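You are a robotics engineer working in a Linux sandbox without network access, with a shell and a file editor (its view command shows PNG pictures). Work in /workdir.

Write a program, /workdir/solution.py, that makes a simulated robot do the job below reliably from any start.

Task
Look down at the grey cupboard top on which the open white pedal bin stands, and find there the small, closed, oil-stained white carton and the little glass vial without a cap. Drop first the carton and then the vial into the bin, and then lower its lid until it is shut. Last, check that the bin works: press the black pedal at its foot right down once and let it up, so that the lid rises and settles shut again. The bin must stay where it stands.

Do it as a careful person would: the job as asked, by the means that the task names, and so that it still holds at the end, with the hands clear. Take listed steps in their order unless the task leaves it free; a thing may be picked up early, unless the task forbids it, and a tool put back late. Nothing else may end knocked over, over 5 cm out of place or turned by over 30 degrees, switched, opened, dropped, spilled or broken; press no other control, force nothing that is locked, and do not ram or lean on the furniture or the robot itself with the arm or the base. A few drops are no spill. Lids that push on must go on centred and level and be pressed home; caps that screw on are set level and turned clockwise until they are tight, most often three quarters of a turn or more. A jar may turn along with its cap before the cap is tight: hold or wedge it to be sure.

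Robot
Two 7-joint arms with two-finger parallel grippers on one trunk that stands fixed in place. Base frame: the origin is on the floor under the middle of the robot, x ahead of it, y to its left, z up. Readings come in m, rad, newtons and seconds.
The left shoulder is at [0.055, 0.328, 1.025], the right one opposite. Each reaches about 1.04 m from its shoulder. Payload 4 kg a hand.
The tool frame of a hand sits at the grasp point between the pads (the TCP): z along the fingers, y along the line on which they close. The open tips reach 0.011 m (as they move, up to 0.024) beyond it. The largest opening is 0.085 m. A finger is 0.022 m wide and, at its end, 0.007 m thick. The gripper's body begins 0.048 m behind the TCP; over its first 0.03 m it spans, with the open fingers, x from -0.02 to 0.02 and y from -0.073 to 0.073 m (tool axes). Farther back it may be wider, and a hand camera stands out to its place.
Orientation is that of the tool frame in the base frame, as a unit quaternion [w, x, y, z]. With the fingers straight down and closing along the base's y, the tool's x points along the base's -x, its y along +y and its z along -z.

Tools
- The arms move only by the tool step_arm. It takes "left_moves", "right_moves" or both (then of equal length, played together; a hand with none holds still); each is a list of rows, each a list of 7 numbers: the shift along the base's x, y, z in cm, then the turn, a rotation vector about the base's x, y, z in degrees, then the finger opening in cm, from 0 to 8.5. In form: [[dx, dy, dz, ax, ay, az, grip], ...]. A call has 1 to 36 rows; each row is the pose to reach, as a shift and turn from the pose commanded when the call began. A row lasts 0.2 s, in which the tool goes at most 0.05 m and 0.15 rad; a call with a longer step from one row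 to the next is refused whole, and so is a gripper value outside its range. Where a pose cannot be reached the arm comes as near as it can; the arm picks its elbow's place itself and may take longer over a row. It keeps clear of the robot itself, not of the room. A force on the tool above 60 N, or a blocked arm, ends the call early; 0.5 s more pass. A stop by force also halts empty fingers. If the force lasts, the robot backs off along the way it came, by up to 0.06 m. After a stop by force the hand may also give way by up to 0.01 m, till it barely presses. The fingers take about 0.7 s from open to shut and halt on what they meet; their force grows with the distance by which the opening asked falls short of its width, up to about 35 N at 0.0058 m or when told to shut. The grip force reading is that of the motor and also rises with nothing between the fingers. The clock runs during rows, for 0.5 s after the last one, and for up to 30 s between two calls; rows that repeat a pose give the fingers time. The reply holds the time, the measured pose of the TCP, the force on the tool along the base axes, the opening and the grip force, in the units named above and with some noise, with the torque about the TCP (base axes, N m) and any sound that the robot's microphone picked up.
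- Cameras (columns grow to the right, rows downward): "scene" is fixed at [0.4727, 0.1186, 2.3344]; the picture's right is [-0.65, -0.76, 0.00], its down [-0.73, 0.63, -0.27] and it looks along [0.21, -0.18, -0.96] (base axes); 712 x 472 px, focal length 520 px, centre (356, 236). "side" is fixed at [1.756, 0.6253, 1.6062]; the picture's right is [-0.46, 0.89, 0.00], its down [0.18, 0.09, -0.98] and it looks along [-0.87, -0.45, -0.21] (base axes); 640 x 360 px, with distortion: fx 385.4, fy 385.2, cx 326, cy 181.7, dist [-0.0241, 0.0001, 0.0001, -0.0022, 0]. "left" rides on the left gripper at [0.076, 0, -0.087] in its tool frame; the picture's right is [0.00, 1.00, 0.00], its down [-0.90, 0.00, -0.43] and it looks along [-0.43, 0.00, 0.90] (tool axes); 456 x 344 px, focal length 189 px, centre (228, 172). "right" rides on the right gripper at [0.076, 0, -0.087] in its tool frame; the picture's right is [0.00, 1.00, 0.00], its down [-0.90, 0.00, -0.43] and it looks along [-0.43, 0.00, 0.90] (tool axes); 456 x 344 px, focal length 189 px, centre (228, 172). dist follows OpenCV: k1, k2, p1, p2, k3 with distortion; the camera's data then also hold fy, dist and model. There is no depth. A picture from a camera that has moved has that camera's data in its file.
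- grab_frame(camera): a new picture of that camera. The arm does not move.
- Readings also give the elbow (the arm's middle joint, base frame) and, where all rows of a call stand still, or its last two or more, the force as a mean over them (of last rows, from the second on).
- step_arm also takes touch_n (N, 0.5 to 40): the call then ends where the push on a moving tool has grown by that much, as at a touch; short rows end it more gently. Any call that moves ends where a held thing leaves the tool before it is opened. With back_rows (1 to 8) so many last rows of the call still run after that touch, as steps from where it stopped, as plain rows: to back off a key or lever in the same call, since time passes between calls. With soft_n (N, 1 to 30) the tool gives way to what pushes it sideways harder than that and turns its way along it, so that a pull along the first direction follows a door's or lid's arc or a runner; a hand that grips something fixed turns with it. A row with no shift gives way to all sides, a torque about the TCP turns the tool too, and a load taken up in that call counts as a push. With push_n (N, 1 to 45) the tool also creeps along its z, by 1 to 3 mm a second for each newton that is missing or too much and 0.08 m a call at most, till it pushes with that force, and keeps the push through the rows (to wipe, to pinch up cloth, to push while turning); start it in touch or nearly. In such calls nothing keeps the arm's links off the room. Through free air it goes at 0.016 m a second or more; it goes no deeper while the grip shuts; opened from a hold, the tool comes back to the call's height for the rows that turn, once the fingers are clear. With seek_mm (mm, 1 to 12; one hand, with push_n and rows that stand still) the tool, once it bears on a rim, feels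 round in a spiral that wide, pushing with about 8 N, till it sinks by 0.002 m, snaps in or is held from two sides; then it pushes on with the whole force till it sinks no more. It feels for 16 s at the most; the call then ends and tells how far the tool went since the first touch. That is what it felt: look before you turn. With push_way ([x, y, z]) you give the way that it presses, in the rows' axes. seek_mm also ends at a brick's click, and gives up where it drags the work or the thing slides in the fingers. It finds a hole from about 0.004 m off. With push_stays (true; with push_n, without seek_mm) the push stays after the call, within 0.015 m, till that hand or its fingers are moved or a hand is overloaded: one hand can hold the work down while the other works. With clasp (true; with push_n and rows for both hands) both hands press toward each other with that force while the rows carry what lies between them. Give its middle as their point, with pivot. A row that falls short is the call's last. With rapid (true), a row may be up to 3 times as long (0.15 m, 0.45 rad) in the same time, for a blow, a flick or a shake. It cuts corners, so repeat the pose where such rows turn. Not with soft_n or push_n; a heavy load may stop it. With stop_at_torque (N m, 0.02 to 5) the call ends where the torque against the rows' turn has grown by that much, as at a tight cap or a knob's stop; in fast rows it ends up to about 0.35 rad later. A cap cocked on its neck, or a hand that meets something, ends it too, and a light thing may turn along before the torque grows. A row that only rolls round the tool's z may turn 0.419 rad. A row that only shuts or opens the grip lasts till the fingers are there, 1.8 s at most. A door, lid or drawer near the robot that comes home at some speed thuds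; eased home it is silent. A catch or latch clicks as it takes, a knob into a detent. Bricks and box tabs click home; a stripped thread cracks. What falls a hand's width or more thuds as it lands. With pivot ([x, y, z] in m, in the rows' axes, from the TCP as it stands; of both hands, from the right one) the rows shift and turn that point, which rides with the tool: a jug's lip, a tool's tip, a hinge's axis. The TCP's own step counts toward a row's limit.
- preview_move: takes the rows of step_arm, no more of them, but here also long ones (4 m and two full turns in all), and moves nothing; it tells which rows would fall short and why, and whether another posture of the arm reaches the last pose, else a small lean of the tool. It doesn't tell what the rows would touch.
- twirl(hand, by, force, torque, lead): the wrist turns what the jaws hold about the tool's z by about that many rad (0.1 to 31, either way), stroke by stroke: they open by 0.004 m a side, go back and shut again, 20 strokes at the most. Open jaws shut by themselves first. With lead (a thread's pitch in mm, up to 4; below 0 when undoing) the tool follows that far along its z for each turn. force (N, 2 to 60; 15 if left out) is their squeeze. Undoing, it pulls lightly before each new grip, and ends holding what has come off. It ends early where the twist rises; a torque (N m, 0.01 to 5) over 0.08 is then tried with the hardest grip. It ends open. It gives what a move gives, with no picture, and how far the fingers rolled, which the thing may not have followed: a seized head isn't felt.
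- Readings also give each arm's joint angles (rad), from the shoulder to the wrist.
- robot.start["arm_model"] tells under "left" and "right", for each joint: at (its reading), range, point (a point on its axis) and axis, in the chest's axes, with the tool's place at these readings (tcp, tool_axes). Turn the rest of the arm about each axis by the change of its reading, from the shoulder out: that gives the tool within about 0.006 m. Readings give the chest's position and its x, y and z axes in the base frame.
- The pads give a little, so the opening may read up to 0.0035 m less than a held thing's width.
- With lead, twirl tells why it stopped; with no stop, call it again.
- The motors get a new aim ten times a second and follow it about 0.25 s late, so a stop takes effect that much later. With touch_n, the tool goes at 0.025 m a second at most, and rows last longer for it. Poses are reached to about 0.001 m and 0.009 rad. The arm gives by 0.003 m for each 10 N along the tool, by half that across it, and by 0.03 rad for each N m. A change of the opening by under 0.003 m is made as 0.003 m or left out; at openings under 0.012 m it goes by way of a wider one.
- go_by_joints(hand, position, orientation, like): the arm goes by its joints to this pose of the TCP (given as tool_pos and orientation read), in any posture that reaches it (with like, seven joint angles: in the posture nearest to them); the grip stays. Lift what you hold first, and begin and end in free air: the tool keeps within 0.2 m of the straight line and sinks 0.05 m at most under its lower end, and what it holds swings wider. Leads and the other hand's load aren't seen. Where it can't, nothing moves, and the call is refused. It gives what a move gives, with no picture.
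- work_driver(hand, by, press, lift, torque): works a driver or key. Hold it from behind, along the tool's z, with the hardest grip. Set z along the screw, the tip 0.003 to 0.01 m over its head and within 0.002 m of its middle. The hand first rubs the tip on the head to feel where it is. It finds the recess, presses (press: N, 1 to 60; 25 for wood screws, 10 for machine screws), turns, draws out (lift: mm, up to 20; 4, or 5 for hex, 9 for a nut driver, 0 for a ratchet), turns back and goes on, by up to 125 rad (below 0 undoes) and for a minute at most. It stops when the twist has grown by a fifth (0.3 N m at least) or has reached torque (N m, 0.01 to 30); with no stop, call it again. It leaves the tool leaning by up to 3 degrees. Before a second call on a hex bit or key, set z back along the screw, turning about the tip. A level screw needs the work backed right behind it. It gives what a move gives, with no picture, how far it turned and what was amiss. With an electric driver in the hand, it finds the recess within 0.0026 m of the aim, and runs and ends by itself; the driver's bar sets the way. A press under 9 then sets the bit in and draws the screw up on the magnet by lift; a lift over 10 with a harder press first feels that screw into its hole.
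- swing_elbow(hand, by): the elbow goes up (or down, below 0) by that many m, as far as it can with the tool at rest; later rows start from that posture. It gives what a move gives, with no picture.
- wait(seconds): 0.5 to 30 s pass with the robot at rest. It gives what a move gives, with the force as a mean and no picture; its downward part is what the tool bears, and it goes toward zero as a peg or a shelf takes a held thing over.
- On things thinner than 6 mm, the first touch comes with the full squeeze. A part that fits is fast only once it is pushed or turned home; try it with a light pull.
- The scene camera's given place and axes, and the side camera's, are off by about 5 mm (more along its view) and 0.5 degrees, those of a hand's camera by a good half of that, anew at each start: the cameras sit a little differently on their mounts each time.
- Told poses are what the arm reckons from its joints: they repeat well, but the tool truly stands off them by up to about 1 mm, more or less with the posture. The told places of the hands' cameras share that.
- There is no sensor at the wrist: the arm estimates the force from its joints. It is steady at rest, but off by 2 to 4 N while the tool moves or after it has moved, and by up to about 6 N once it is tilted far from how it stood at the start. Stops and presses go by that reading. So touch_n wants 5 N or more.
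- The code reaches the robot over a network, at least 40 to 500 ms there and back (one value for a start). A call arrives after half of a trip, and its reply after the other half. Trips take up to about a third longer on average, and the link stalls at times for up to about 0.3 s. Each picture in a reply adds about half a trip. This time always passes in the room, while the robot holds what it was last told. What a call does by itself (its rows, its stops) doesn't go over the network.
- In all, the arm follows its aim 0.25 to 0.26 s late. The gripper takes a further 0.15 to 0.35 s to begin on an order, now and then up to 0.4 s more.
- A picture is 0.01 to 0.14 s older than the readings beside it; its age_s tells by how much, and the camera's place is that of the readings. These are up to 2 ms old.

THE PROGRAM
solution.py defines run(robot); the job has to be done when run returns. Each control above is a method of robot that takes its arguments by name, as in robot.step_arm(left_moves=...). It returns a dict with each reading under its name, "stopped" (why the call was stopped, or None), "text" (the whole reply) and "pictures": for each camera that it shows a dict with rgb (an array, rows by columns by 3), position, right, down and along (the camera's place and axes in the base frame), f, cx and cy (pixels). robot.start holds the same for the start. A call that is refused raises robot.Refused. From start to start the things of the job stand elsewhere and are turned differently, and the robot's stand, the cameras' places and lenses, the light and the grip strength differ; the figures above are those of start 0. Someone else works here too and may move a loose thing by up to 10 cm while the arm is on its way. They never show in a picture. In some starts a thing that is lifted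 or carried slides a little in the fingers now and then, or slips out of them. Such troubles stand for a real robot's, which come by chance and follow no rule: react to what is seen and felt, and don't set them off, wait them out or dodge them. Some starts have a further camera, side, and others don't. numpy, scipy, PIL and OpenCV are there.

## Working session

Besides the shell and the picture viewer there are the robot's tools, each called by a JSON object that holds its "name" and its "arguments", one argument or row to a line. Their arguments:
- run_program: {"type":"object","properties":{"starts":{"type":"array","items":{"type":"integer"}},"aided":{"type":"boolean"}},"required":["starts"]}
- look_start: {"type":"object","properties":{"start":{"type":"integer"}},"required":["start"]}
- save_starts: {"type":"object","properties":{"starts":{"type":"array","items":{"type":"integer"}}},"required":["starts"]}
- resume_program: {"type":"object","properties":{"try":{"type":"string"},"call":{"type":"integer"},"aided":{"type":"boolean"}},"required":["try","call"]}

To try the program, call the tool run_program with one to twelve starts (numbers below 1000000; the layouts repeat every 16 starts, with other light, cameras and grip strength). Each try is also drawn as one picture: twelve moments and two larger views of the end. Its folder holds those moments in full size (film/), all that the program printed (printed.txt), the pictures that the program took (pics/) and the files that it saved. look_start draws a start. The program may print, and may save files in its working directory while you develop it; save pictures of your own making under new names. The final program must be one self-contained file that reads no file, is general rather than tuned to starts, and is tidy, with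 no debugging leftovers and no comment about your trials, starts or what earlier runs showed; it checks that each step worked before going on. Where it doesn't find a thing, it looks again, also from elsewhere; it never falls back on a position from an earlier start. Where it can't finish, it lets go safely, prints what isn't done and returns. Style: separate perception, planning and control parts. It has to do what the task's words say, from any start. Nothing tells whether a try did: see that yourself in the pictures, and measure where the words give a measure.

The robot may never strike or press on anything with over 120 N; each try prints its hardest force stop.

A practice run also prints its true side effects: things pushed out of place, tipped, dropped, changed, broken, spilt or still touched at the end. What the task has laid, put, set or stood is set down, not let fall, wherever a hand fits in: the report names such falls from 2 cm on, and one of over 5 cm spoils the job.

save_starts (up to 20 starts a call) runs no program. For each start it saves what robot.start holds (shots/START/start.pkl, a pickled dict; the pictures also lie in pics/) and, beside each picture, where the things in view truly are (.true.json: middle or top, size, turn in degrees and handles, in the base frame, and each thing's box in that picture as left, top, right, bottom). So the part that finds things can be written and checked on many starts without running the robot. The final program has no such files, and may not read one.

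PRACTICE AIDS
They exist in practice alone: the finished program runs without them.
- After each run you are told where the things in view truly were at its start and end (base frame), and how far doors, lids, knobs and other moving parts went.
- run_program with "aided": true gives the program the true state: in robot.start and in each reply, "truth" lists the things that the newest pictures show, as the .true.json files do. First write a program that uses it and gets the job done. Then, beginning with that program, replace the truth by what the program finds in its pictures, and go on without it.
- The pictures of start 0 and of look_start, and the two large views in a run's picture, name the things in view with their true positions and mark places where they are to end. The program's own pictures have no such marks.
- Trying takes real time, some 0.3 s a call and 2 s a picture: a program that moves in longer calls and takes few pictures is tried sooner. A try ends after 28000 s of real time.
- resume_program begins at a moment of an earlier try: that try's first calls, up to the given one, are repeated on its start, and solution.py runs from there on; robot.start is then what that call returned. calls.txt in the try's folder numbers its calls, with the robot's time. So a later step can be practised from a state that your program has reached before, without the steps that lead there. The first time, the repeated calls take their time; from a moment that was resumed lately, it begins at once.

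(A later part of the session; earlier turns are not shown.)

```bash
cd /workdir && ls && wc -l parts/* && cat parts/0_head.py
```

```text
__pycache__
c.txt
dev.py
geo.pkl
geo.py
lib.py
lidchk.py
log.pkl
logs.py
m1.txt
m2.txt
mock0.py
mont.py
mont2.py
parts
pics
rec_carton.pkl
rec_vial.pkl
runs
sheet.py
shim.py
shots
sol_aided_v1.py
solution.py
start0
t1.py
t2.py
t3.py
t4.py
t5.py
t6.py
t7.py
t8.py
t9.py
tr.py
v
vial.txt
z.py
  180 parts/0_head.py
  396 parts/1_perception.py
  385 parts/2_planning.py
   84 parts/3_control.py
  143 parts/4_job.py
  184 parts/old1a.txt
  179 parts/old1b.txt
 1551 total
"""Drop a carton and a vial into a pedal bin, lower its lid and try its pedal.

Parts: geometry, perception (pictures to places), planning (places to paths),
control (paths to robot calls) and the job itself. Metres and radians throughout.
"""
from dataclasses import dataclass, replace
from itertools import product

import cv2
import numpy as np
from scipy import ndimage
from scipy.spatial.transform import Rotation

HANDS = ("left", "right")
UP = np.array([0.0, 0.0, 1.0])
DEG = np.pi / 180

# Sizes of the things of the job.
CUPBOARD_HEIGHT = 0.86          # first guess, measured again together with the bin
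BIN_RADIUS = 0.125
BIN_INNER_RADIUS = 0.11
BIN_HEIGHT = 0.345
HINGE_HEIGHT = 0.349
LID_OPEN = 94 * DEG
LID_DOME = 0.03
TAB_LENGTH, TAB_WIDTH = 0.024, 0.08
PEDAL_NEAR, PEDAL_FAR, PEDAL_WIDTH = 0.128, 0.176, 0.09
PEDAL_HEIGHT, PEDAL_TRAVEL = 0.044, 0.028
CARTON_SIZE, UPENDED_CARTON_SIZE = (0.118, 0.038, 0.041), (0.041, 0.038, 0.118)
VIAL_SIZE, LYING_VIAL_SIZE = (0.016, 0.016, 0.034), (0.034, 0.016, 0.016)
VIAL_TOP_RADIUS = 0.0068

# Sizes of the robot.
FINGER_WIDTH, FINGER_THICKNESS = 0.022, 0.007
FULL_OPENING = 0.085
CAMERA_IN_TOOL = np.array([0.076, 0.0, -0.087])
HEAD = np.array([-0.03, 0.0, 1.56])


class Trouble(Exception):
    """A step could not be done."""


# ---------------------------------------------------------------- geometry

def unit(v):
    v = np.asarray(v, float)
    return v / np.linalg.norm(v, axis=-1, keepdims=True)


def level(azimuth):
    """Horizontal unit vector(s) at this azimuth."""
    return np.stack([np.cos(azimuth), np.sin(azimuth), np.zeros_like(azimuth, float)], -1)


def azimuth_of(v):
    return np.arctan2(v[..., 1], v[..., 0])


def wrapped(angle, period=2 * np.pi):
    return (angle + period / 2) % period - period / 2


def turned(rotvec):
    return Rotation.from_rotvec(rotvec).as_matrix()


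def turn_between(a, b):
    """Rotation vector(s), in base axes, from orientation a to b."""
    return Rotation.from_matrix(b @ np.swapaxes(a, -1, -2)).as_rotvec()


def tool_frame(pointing, closing):
    """Tool orientation with its z along pointing and its y as near to closing as can be."""
    z = unit(pointing)
    x = unit(np.cross(closing, z))
    return np.column_stack([x, np.cross(z, x), z])


def leaning(azimuth, tilt, flip):
    """Tool tilted from straight down toward an azimuth, closing level; flip is 1 or -1."""
    pointing = np.sin(tilt) * level(azimuth) - np.cos(tilt) * UP
    return tool_frame(pointing, flip * level(azimuth + np.pi / 2))


@dataclass(frozen=True)
class Bin:
    foot: np.ndarray        # middle of its underside, on the cupboard top
    heading: float          # azimuth from there toward the pedal
    lid: float = LID_OPEN

    @property
    def pose(self):
        return np.append(self.foot, self.heading)

    @property
    def front(self):
        return level(self.heading)

    @property
    def across(self):
        return level(self.heading + np.pi / 2)

    @property
    def mouth(self):
        return self.foot + BIN_HEIGHT * UP

    @property
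    def pedal(self):
        return self.foot + (PEDAL_NEAR + PEDAL_FAR) / 2 * self.front + PEDAL_HEIGHT * UP

    def lid_frame(self, angle=None):
        """Middle of the lid's underside, the way from there to its tab, and its normal."""
        angle = self.lid if angle is None else angle
        outward = np.cos(angle) * self.front + np.sin(angle) * UP
        normal = np.cos(angle) * UP - np.sin(angle) * self.front
        hinge = self.foot - BIN_RADIUS * self.front + HINGE_HEIGHT * UP
        return hinge + BIN_RADIUS * outward, outward, normal

    def wall_distance(self, points):
        d = points - self.mouth
        radial = np.hypot(d[..., 0], d[..., 1])
        beside = np.maximum(radial - BIN_RADIUS, BIN_INNER_RADIUS - radial)
        return np.hypot(np.maximum(beside, 0), np.maximum(d[..., 2], 0))

    def lid_distance(self, points):
        middle, outward, normal = self.lid_frame()
        d = points - middle
        along, side, above = d @ outward, d @ self.across, d @ normal
        radial = np.hypot(along, side)
        thickness = LID_DOME * (1 - 0.5 * np.minimum(radial / BIN_RADIUS, 1) ** 2)
        disc = np.hypot(np.maximum(radial - BIN_RADIUS, 0),
                        np.maximum(np.maximum(above - thickness, -above), 0))
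        tab = np.hypot(np.maximum(np.abs(along - BIN_RADIUS) - TAB_LENGTH, 0),
                       np.hypot(np.maximum(np.abs(side) - TAB_WIDTH / 2, 0), above))
        return np.minimum(disc, tab)

    def pedal_distance(self, points):
        d = points - self.pedal
        outside = np.stack([np.abs(d @ self.front) - (PEDAL_FAR - PEDAL_NEAR) / 2,
                            np.abs(d @ self.across) - PEDAL_WIDTH / 2, d[..., 2]], -1)
        return np.linalg.norm(np.maximum(outside, 0), axis=-1)

    def hides(self, eye, points):
        """Whether the bin or its lid stands between the eye and each of the points."""
        ray = points - eye
        flat, offset = ray[..., :2], self.foot[:2] - eye[:2]
        square = np.maximum((flat ** 2).sum(-1), 1e-12)
        nearest = flat @ offset / square
        half = np.sqrt(np.maximum(nearest ** 2 - (offset @ offset - (BIN_RADIUS + 0.005) ** 2) / square, 0))
        leaves = np.minimum(nearest + half, 1)
        body = (half > 0) & (nearest - half < 1) & (leaves > 0) \
            & (eye[2] + leaves * ray[..., 2] < self.mouth[2] + 0.005)
        middle, _, normal = self.lid_frame()
        shares = (middle - eye) @ normal / (ray @ normal + 1e-9), ray @ (middle - eye) / (ray ** 2).sum(-1)
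        return body | (self.lid_distance(eye + np.clip(shares, 0, 1)[..., None] * ray) < 0.018).any(0)


@dataclass(frozen=True)
class Thing:
    name: str
    foot: np.ndarray        # middle of where it rests
    yaw: float              # azimuth of its length
    size: tuple             # length, width and height as it rests

    @property
    def middle(self):
        return self.foot + self.size[2] / 2 * UP

    @property
    def round(self):
        return self.size[0] == self.size[1]

    def distance(self, points):
        """Horizontal distance of points from its footprint."""
        d = points - self.foot
        along = np.abs(d @ level(self.yaw)) - self.size[0] / 2
        side = np.abs(d @ level(self.yaw + np.pi / 2)) - self.size[1] / 2
        return np.hypot(np.maximum(along, 0), np.maximum(side, 0))
```

```bash
cd /workdir && cat parts/1_perception.py
```

```text
# ---------------------------------------------------------------- perception: pictures and outlines

# What the open gripper covers of its own camera's picture: one half, in focal lengths from the centre.
GRIPPER_IN_PICTURE = np.array([(0, 0.61), (0.24, 0.61), (0.41, 0.7), (0.41, 0.62), (0.32, 0.4), (0.32, 0.11),
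                               (0.58, 0.11), (0.7, 0.33), (0.86, 0.41), (1, 0.38), (1.6, 0.72), (1.6, 1.5), (0, 1.5)])
CLEAR_EDGE, FAINT_EDGE = 0.3, 0.06      # steps in log lightness: black against light, and light against grey


@dataclass(frozen=True)
class View:
    """A picture with its camera."""
    colour: np.ndarray      # logarithms of red, green and blue
    grey: np.ndarray        # their mean
    free: np.ndarray        # 1 where the robot does not cover the picture
    eye: np.ndarray
    axes: np.ndarray        # rows: right, down, along
    lens: np.ndarray        # fx, fy, cx, cy

    def project(self, points):
        """Pixels of the points, far outside the picture for those behind the camera."""
        local = (points - self.eye) @ self.axes.T
        return self.lens[2:] + self.lens[:2] * local[..., :2] / np.maximum(local[..., 2:], 1e-3)

    def sample(self, image, points, how=cv2.INTER_LINEAR):
        """Values of an image at rows and columns of points, 0 outside it."""
        return cv2.remap(image, self.project(points).astype(np.float32), None, how)

    def shows(self, points):
        return self.sample(self.free, points, cv2.INTER_NEAREST) > 0

    def pixel_size(self, point):
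        return np.linalg.norm(point - self.eye) / self.lens[0]

    def along_sight(self, points, height):
        """Where the lines of sight through the points reach a height."""
        rays = points - self.eye
        return self.eye + rays * (height - self.eye[2]) / np.minimum(rays[..., 2:], -1e-3)


def make_view(picture, arms, on_hand, offset):
    """arms holds balls (centres and radii) that may cover the picture; offset corrects the camera's place."""
    rgb = np.ascontiguousarray(picture["rgb"], np.uint8)
    fx, fy, cx, cy = lens = np.array([picture["f"], picture.get("fy", picture["f"]), picture["cx"], picture["cy"]])
    free = np.zeros(rgb.shape[:2], np.uint8)
    free[3:-3, 3:-3] = 1
    if picture.get("dist") is not None:
        matrix = np.array([[fx, 0, cx], [0, fy, cy], [0, 0, 1]])
        rgb, free = (cv2.undistort(image, matrix, np.array(picture["dist"], float)) for image in (rgb, free))
    colour = np.log(cv2.GaussianBlur(rgb.astype(np.float32), (0, 0), 0.6) + 25)
    view = View(colour, colour.mean(2), free, np.array(picture["position"]) + offset,
                np.array([picture["right"], picture["down"], picture["along"]]), lens)
    for centres, radii in arms:
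        depths = (centres - view.eye) @ view.axes[2]
        for centre, radius, depth, pixel in zip(centres, radii, depths, view.project(centres)):
            if depth > 2 * radius:
                size = fx * (radius + 0.008) * np.linalg.norm(centre - view.eye) / depth ** 2
                cv2.circle(free, np.rint(pixel).astype(int).tolist(), int(size), 0, -1)
    if on_hand:
        for side in (1, -1):
            cv2.fillPoly(free, [np.rint(lens[2:] + lens[:2] * GRIPPER_IN_PICTURE * (side, 1)).astype(np.int32)], 0)
    return view


def edge(points, lighter, facing=0):
    """An outline: for each point, in a thing's own frame, its place, the way to the edge's lighter side
    and the way it faces (0 where it shows from all sides)."""
    return np.stack(np.broadcast_arrays(points, unit(lighter), facing), 1)


def straight_edge(start, end, count, lighter, facing=0):
    return edge(np.linspace(start, end, count + 2)[1:-1], lighter, facing)


def circle(count, gap=0.0):
    """Level unit vectors all round, but for a gap on both sides of x."""
    return level(np.linspace(gap, 2 * np.pi - gap, count, endpoint=gap > 0))


def oriented(outline, poses):
    """An outline turned by the yaw of each of the poses (x, y, z, yaw)."""
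    return np.moveaxis(np.tensordot(outline, turned(poses[:, 3:] * UP), (-1, -1)), -2, 0)


def edge_strengths(view, outline, poses, reach, half):
    """For each pose and point, the step in lightness across the edge (-1 to 1), and whether it is in view."""
    points, ways, facing = np.moveaxis(oriented(outline, poses), 2, 0)
    points = points + poses[:, None, :3]
    ways = ways * max(reach, view.pixel_size(points[0].mean(0)))
    shown = view.shows(points + ways) & view.shows(points - ways) & (((view.eye - points) * facing).sum(-1) >= 0)
    steps = (view.sample(view.grey, points + ways) - view.sample(view.grey, points - ways)) * shown
    return steps / (np.abs(steps) + half), shown


def support(views, outline, poses, reach, half, signed=True):
    """How well the views bear out an outline at each pose, up to 1; a step of the size half counts half."""
    strengths, shown = map(np.hstack, zip(*(edge_strengths(view, outline, poses, reach, half) for view in views)))
    return (strengths if signed else np.abs(strengths)).sum(1) / np.maximum(shown.sum(1), 0.3 * len(outline))


def fitted(views, outline, pose, freedom, reaches, half, signed=True):
    """Climb to the best supported pose, from coarse to fine; freedom scales the steps in x, y, z and yaw."""
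    moves = 0.6 * np.array(list(product(*[(0, -step, step) if step else (0,) for step in freedom])))
    for reach in reaches:
        for _ in range(6):
            scores = support(views, outline, pose + reach * moves, reach, half, signed)
            pose = pose + reach * moves[scores.argmax()]
            if scores.argmax() == 0:
                break
    return pose, scores.max()


def hand_camera_offset(sights):
    """How far a hand's camera sits off its told place, in the tool frame.

    It is read from where the open fingertips show in the (view, tool pose) pairs.
    """
    side, inner, outer, tip = FINGER_WIDTH / 2, FULL_OPENING / 2, FULL_OPENING / 2 + FINGER_THICKNESS, 0.0095
    finger = np.vstack([straight_edge((side, inner, tip), (side, outer, tip), 5, (1, 0, 1)),
                        straight_edge((side, inner, tip), (-side, inner, tip), 8, (0, -1, 1)),
                        straight_edge((-side, inner, tip), (-side, inner, tip - 0.034), 10, (-1, -1, 0)),
                        straight_edge((side, outer, tip), (side, outer, tip - 0.012), 5, (1, 1, 0))])
    views = [replace(view, eye=(view.eye - at) @ rot, axes=view.axes @ rot, free=np.ones_like(view.free))
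             for view, (at, rot) in sights]
    pose, _ = fitted(views, np.vstack([finger, finger * (1, -1, 1)]), np.zeros(4), (1, 1, 1, 0),
                     (0.004, 0.002, 0.001, 0.0004), CLEAR_EDGE)
    return -pose[:3]


# ---------------------------------------------------------------- perception: the bin

def body_outline(is_open):
    """The black bands at the bin's foot and rim, and the edge of its black inside."""
    ring = circle(48)
    wall = (BIN_RADIUS - 0.002) * ring
    bands = [edge(wall + 0.022 * UP, UP - ring, ring), edge(wall + (BIN_HEIGHT - 0.007) * UP, ring - UP, ring)]
    return np.vstack(bands + [edge(wall - 0.0055 * ring + BIN_HEIGHT * UP, ring, UP)] * is_open)


def pedal_outline():
    side, root, height, facing = PEDAL_WIDTH / 2, PEDAL_NEAR + 0.015, PEDAL_HEIGHT - 0.003, (1, 0, 0.1)
    return np.vstack([
        straight_edge((PEDAL_NEAR, -side, PEDAL_HEIGHT), (PEDAL_NEAR, side, PEDAL_HEIGHT), 6, (-1, 0, 1), facing),
        straight_edge((PEDAL_FAR, -side, height), (PEDAL_FAR, side, height), 8, (1, 0, 0), facing),
        straight_edge((root, side, height), (PEDAL_FAR, side, height), 6, (0, 1, 0), facing),
        straight_edge((root, -side, height), (PEDAL_FAR, -side, height), 6, (0, -1, 0), facing)])


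def lid_outline(angle):
    """The white lid's rim, its two faces as they show from the side, and its dark tab."""
    middle, outward, normal = Bin(np.zeros(3), 0.0).lid_frame(angle)
    rim, inner = circle(30, 25 * DEG), BIN_RADIUS / 2 * circle(10)
    near, far, side = BIN_RADIUS, BIN_RADIUS + TAB_LENGTH, TAB_WIDTH / 2
    outline = np.vstack([edge(BIN_RADIUS * rim, -rim), edge(inner, UP), edge(inner + 0.8 * LID_DOME * UP, -UP),
                         straight_edge((near, -side, 0), (near, side, 0), 5, (-1, 0, 0)),
                         straight_edge((far, -side, 0), (far, side, 0), 5, (1, 0, 0)),
                         straight_edge((near, side, 0), (far, side, 0), 3, (0, 1, 0)),
                         straight_edge((near, -side, 0), (far, -side, 0), 3, (0, -1, 0))])
    outline = outline @ np.array([outward, (0, 1, 0), normal])
    outline[:, 0] += middle
    return outline


def bin_outline(lid):
    return np.vstack([body_outline(lid > 0), pedal_outline(), lid_outline(lid)])


def fit_bin(views, guess, finest):
    """The bin that stands near a guess, at whatever heading, and its support."""
    outline, reaches = bin_outline(guess.lid), np.geomspace(0.016, finest, 5)
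    poses = np.append(guess.foot, 0) + np.outer(np.arange(0, 360, 5) * DEG, (0, 0, 0, 1))
    pose = poses[support(views, outline, poses, 0.015, CLEAR_EDGE).argmax()]
    pose, score = fitted(views, outline, pose, (1, 1, 1, 6), reaches, CLEAR_EDGE)
    return replace(guess, foot=pose[:3], heading=pose[3]), score


def find_bin(views):
    """The open bin, sought wherever the arms reach, and its support."""
    places = np.array(list(product(np.arange(0.3, 1.05, 0.02), np.arange(-0.8, 0.8, 0.02), [CUPBOARD_HEIGHT], [0])))
    scores = support(views, body_outline(True), places, 0.02, 2 * CLEAR_EDGE)
    found = []
    for _ in range(3):
        place = places[scores.argmax()]
        scores[np.linalg.norm(places - place, axis=1) < 0.08] = -1
        found.append(fit_bin(views, Bin(place[:3], 0.0), 0.006))
    return max(found, key=lambda entry: entry[1])


def fixed_camera_offset(view, bin_):
    """The shift of a fixed camera that brings the bin in its picture to where it is known to stand."""
    pose, score = fitted([view], bin_outline(bin_.lid), bin_.pose, (1, 1, 1, 0), (0.024, 0.012, 0.006, 0.003), CLEAR_EDGE)
    return (bin_.foot - pose[:3]) * (score > 0.25)


def lid_angle(views, bin_):
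    angles = np.arange(0, 98, 2) * DEG
    return max(angles, key=lambda angle: support(views, lid_outline(angle), bin_.pose[None], 0.006, CLEAR_EDGE)[0])


def lies_in_bin(view, bin_, name):
    """Whether a light patch of the thing's size shows on the bin's black floor, beside the pedal's lever."""
    step = 0.002
    along, side = np.meshgrid(*[np.arange(-0.1, 0.1, step)] * 2)
    cells = bin_.foot + 0.04 * UP + along[..., None] * bin_.front + side[..., None] * bin_.across
    floor = view.shows(cells) & (np.hypot(along, side) < 0.1) & ((along < 0.04) | (np.abs(side) > 0.02))
    grey = view.sample(view.grey, cells)
    if not floor.any():
        return False
    areas = np.bincount(ndimage.label(floor & (grey > np.median(grey[floor]) + 0.3))[0].ravel())[1:] * step ** 2
    least, most = (0.0015, 0.012) if name == "carton" else (0.0001, 0.001)
    return bool(((areas > least) & (areas < most)).any())


# ---------------------------------------------------------------- perception: the cupboard top

CELL = 0.003


def opened(cells, radius):
    """The cells without the parts that are too narrow to hold a disc of this radius."""
    size = 2 * round(radius / CELL) + 1
    disc = cv2.getStructuringElement(cv2.MORPH_ELLIPSE, (size, size))
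    return cv2.morphologyEx(np.uint8(cells), cv2.MORPH_OPEN, disc) > 0


def distance_to(cells):
    return np.minimum(cv2.distanceTransform(np.uint8(~cells), cv2.DIST_L2, 5) * CELL, 2)


@dataclass(frozen=True)
class Reading:
    """What one view tells of each cell of the cupboard top."""
    view: View
    seen: np.ndarray
    bare: np.ndarray
    covered: np.ndarray     # by something well larger than the vial
    lightness: np.ndarray   # against that of the bare top
    tint: np.ndarray        # red, green and blue, likewise


class TopMap:
    """The cupboard top as a grid of cells round the bin: how far it goes, and where it is clear."""

    def __init__(self, bin_, views):
        """Grow the bare top from the bin's foot through the views, of which the first is from high above."""
        steps = np.arange(-0.78, 0.78, CELL)
        self.bin = bin_
        self.cells = bin_.foot + np.stack(np.meshgrid(steps, steps, [0], indexing="ij"), -1)[:, :, 0]
        radial = np.linalg.norm(self.cells - bin_.foot, axis=-1)
        self.round_bin = radial < BIN_RADIUS + 0.07
        self.at_bin = (radial < BIN_RADIUS + 0.02) | (bin_.pedal_distance(self.cells + PEDAL_HEIGHT * UP) < 0.025)
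        self.clear, self.beyond = np.zeros_like(self.at_bin), np.zeros_like(radial)
        for view in views:
            self.clear |= self.read(view).bare
        if self.clear.sum() * CELL ** 2 < 0.05:
            raise Trouble("the cupboard top was not made out")
        corners = cv2.boxPoints(cv2.minAreaRect(np.argwhere(self.clear)[:, ::-1].astype(np.float32)))
        within = cv2.fillConvexPoly(np.zeros_like(radial, np.uint8), np.rint(corners).astype(np.int32), 1) > 0
        self.corners = self.cells[0, 0] + CELL * np.column_stack([corners[:, ::-1], np.zeros(4)])
        self.beyond = distance_to(within) - distance_to(~within)
        self.to_clutter = self.measure_clutter()

    def measure_clutter(self):
        return distance_to(opened(~self.clear & ~self.at_bin & (self.beyond < -0.025), 0.011))

    def at(self, grid, points):
        index = np.clip(np.rint((points[..., :2] - self.cells[0, 0, :2]) / CELL).astype(int), 0, len(grid) - 1)
        return grid[index[..., 0], index[..., 1]]

    def spots(self):
        """Places to look at that together cover the top."""
        origin, a, b = self.corners[0], self.corners[1] - self.corners[0], self.corners[3] - self.corners[0]
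        shares = [(np.arange(n) + 0.5) / n for n in np.ceil(np.linalg.norm([a, b], axis=1) / 0.28)]
        spots = [origin + s * a + t * b for s, t in product(*shares)]
        return [spot for spot in spots if not self.at(self.at_bin, spot)]

    def read(self, view):
        """The bare top is the smooth stretch of the picture that reaches, and looks like, the clear cells."""
        smooth = cv2.GaussianBlur(view.colour, (0, 0), 1.1)
        slope = np.sqrt(sum(np.square(part) for part in np.gradient(smooth, axis=(0, 1))).mean(2))
        flat = cv2.morphologyEx(np.uint8((slope < 0.012) & (view.free > 0)), cv2.MORPH_OPEN, np.ones((3, 3)))
        patches = cv2.dilate(np.float32(cv2.connectedComponents(flat, connectivity=4)[1]), np.ones((5, 5)))
        rays = view.eye - self.cells
        steep = rays[..., 2] > 0.5 * np.hypot(rays[..., 0], rays[..., 1])
        seen = view.shows(self.cells) & steep & (self.beyond < 0.05)
        seen[seen] = ~self.bin.hides(view.eye, self.cells[seen])
        patches = view.sample(patches, self.cells, cv2.INTER_NEAREST).astype(int) * seen
        colours = view.sample(smooth, self.cells)
        usable = (patches > 0) & ~self.at_bin
        known = usable & (distance_to(~self.clear) > 0.015 if self.clear.any() else self.round_bin)
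        if known.sum() < 100:
            return Reading(view, *np.zeros((4, *seen.shape), bool), np.zeros_like(colours))
        colours -= np.percentile(colours[known], 65, axis=0)
        lightness = colours.mean(-1)
        tint = colours - lightness[..., None]
        alike = (patches > 0) & (np.abs(tint).max(-1) < 0.07) & (np.abs(lightness) < 0.5)
        seeds = (known | usable & self.round_bin) & alike & (np.abs(lightness) < 0.12)
        areas = np.bincount(patches.ravel()) * CELL ** 2
        bare = ((np.bincount(patches[seeds], minlength=len(areas)) > 30) & (areas > 0.008))[patches] & alike
        covered = opened(seen & ~bare & (self.beyond < -0.03), 0.012 + 2.5 * view.pixel_size(self.cells[known][0]))
        return Reading(view, seen, bare, covered, lightness, tint)

    def renew(self, reading, thing):
        """Take over what a close view shows round a thing that is to be picked up."""
        itself = [thing.distance(reading.view.along_sight(self.cells, thing.foot[2] + share * thing.size[2])) < 0.022
                  for share in (0, 0.5, 1)]
        blocked = reading.covered & (thing.distance(self.cells) < 0.15)
        self.clear = (self.clear | reading.bare) & ~blocked | np.any(itself, 0)
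        self.to_clutter = self.measure_clutter()


# ---------------------------------------------------------------- perception: the carton and the vial

def box_outline(size):
    """The edges of a box's top, and then in the same order those of its underside."""
    length, width, height = size
    corners = np.array([(1, 1, 0), (-1, 1, 0), (-1, -1, 0), (1, -1, 0), (1, 1, 0)]) * (length / 2, width / 2, 0)
    underside = np.vstack([straight_edge(a, b, 4 + int(np.linalg.norm(b - a) / 0.02), -(a + b), a + b)
                           for a, b in zip(corners, corners[1:])])
    return np.vstack([edge(underside[:, 0] + height * UP, underside[:, 1]), underside])


def carton_looks(top, reading, size, poses):
    """For each pose, how far the box's top is white or stained, times how far the cupboard round it is bare."""
    view, feet, height = reading.view, poses[:, None, :3], top.bin.foot[2]
    upper, lower = np.split(oriented(box_outline(size), poses), 2, axis=1)
    facing = ((view.eye - feet) * lower[:, :, 2]).sum(-1, keepdims=True) > 0
    margin = 0.01 + 4 * view.pixel_size(poses[0, :3])
    outer = view.along_sight(feet + np.where(facing, lower[:, :, 0], upper[:, :, 0]) - margin * upper[:, :, 1], height)
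    inner = view.along_sight(feet + upper[:, :, 0] * (0.65, 0.65, 1), height)
    lighter = top.at(reading.lightness, inner) > np.median(top.at(reading.lightness, outer), 1)[:, None] + 0.05
    tint = top.at(reading.tint, inner)
    right_colour = np.maximum(lighter & (np.abs(tint).max(-1) < 0.1), 0.7 * (tint[..., 0] > 0.08))
    room = np.where(reading.bare, 1, np.where(reading.seen & (top.beyond < -0.02), 0, 0.6))
    return (top.at(reading.seen & ~reading.bare, inner) * right_colour).mean(1) * top.at(room, outer).mean(1)


def find_cartons(top, reading):
    """What may be the carton, lying or on end, each with a score of up to 1."""
    view, found = reading.view, []
    pale = (distance_to(reading.bare | ~reading.seen | top.at_bin) > 0.008) & (reading.lightness > -0.05)
    middles = top.cells[::3, ::3][pale[::3, ::3]]
    if not len(middles):
        return []
    for size, odds in ((CARTON_SIZE, 1), (UPENDED_CARTON_SIZE, 0.7)):
        outline = box_outline(size)
        places = view.along_sight(middles, top.bin.foot[2] + size[2]) - size[2] * UP
        poses = np.array([(*place, yaw) for place in places for yaw in np.arange(0, 180, 12) * DEG])
        scores = carton_looks(top, reading, size, poses) * (top.at(top.beyond, poses) < 0.01)
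        best = np.argsort(-scores)[:400]
        poses, scores = poses[best], scores[best] * support([view], outline, poses[best], 0.006, FAINT_EDGE, False)
        for _ in range(2):
            pose = poses[scores.argmax()]
            scores[np.linalg.norm(poses[:, :3] - pose[:3], axis=1) < 0.08] = 0
            pose, edges = fitted([view], outline, pose, (1, 1, 0, 2 / size[0]), (0.006, 0.003, 0.0015), FAINT_EDGE, False)
            looks = carton_looks(top, reading, size, pose[None])[0]
            found.append((Thing("carton", pose[:3], pose[3], size), odds * edges * looks))
    return found


def find_vials(top, reading):
    """What may be the vial, each with a score of up to 1: small spots with edges in all directions."""
    view, found = reading.view, []
    if not reading.bare.any():
        return []
    down, right = np.gradient(view.grey)
    damping = (np.hypot(down, right) + 0.03) ** 2
    a, b, c = (cv2.GaussianBlur(view.sample(part / damping, top.cells), (0, 0), 0.007 / CELL)
               for part in (down * down, down * right, right * right))
    busy, spotted = a + c, (a + c) / 2 - np.hypot((a - c) / 2, b)
    alone = (distance_to(reading.covered | top.at_bin) > 0.02) & (distance_to(~reading.seen) > 0.01)
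    peaks = (spotted == ndimage.maximum_filter(spotted, 11)) & (spotted > 2 * np.median(spotted[reading.bare]) + 0.008)
    grey = (np.abs(reading.lightness) < 0.35) & (np.abs(reading.tint).max(-1) < 0.07)
    ring = circle(20)
    crown = edge(VIAL_TOP_RADIUS * ring + VIAL_SIZE[2] * UP, -ring)
    outline = np.vstack([crown, edge(VIAL_SIZE[0] / 2 * ring, -ring, ring)[::2]])
    shifts = np.array(list(product(*[np.arange(-0.014, 0.015, 0.002)] * 2, [0], [0])))
    for cell in top.cells[peaks & alone & (top.beyond < 0.01)]:
        among_grey = top.at(grey, cell + 0.028 * ring).mean()
        if among_grey < 0.6:
            continue
        isolation = 1 - top.at(busy, cell + 0.042 * ring).max() / top.at(busy, cell)
        poses = np.append(view.along_sight(cell, cell[2] + VIAL_SIZE[2] / 2) - VIAL_SIZE[2] / 2 * UP, 0) + shifts
        scores = sum(support([view], outline, poses, 0.002, FAINT_EDGE, signed) for signed in (False, True))
        pose, edges = fitted([view], outline, poses[scores.argmax()], (1, 1, 0, 0), (0.0015, 0.001), FAINT_EDGE, False)
        shine = ndimage.uniform_filter1d(edge_strengths(view, crown, pose[None], 0.002, FAINT_EDGE)[0][0], 5, mode="wrap")
        score = among_grey * max(edges * isolation, (shine.min() + shine.mean()) / 2)
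        found.append((Thing("vial", pose[:3], 0.0, VIAL_SIZE), score))
    return found


def find_things(name, top, reading, least):
    """(thing, score) for what scores at least so much, best first."""
    found = (find_cartons if name == "carton" else find_vials)(top, reading)
    return sorted((entry for entry in found if entry[1] >= least), key=lambda entry: -entry[1])
```

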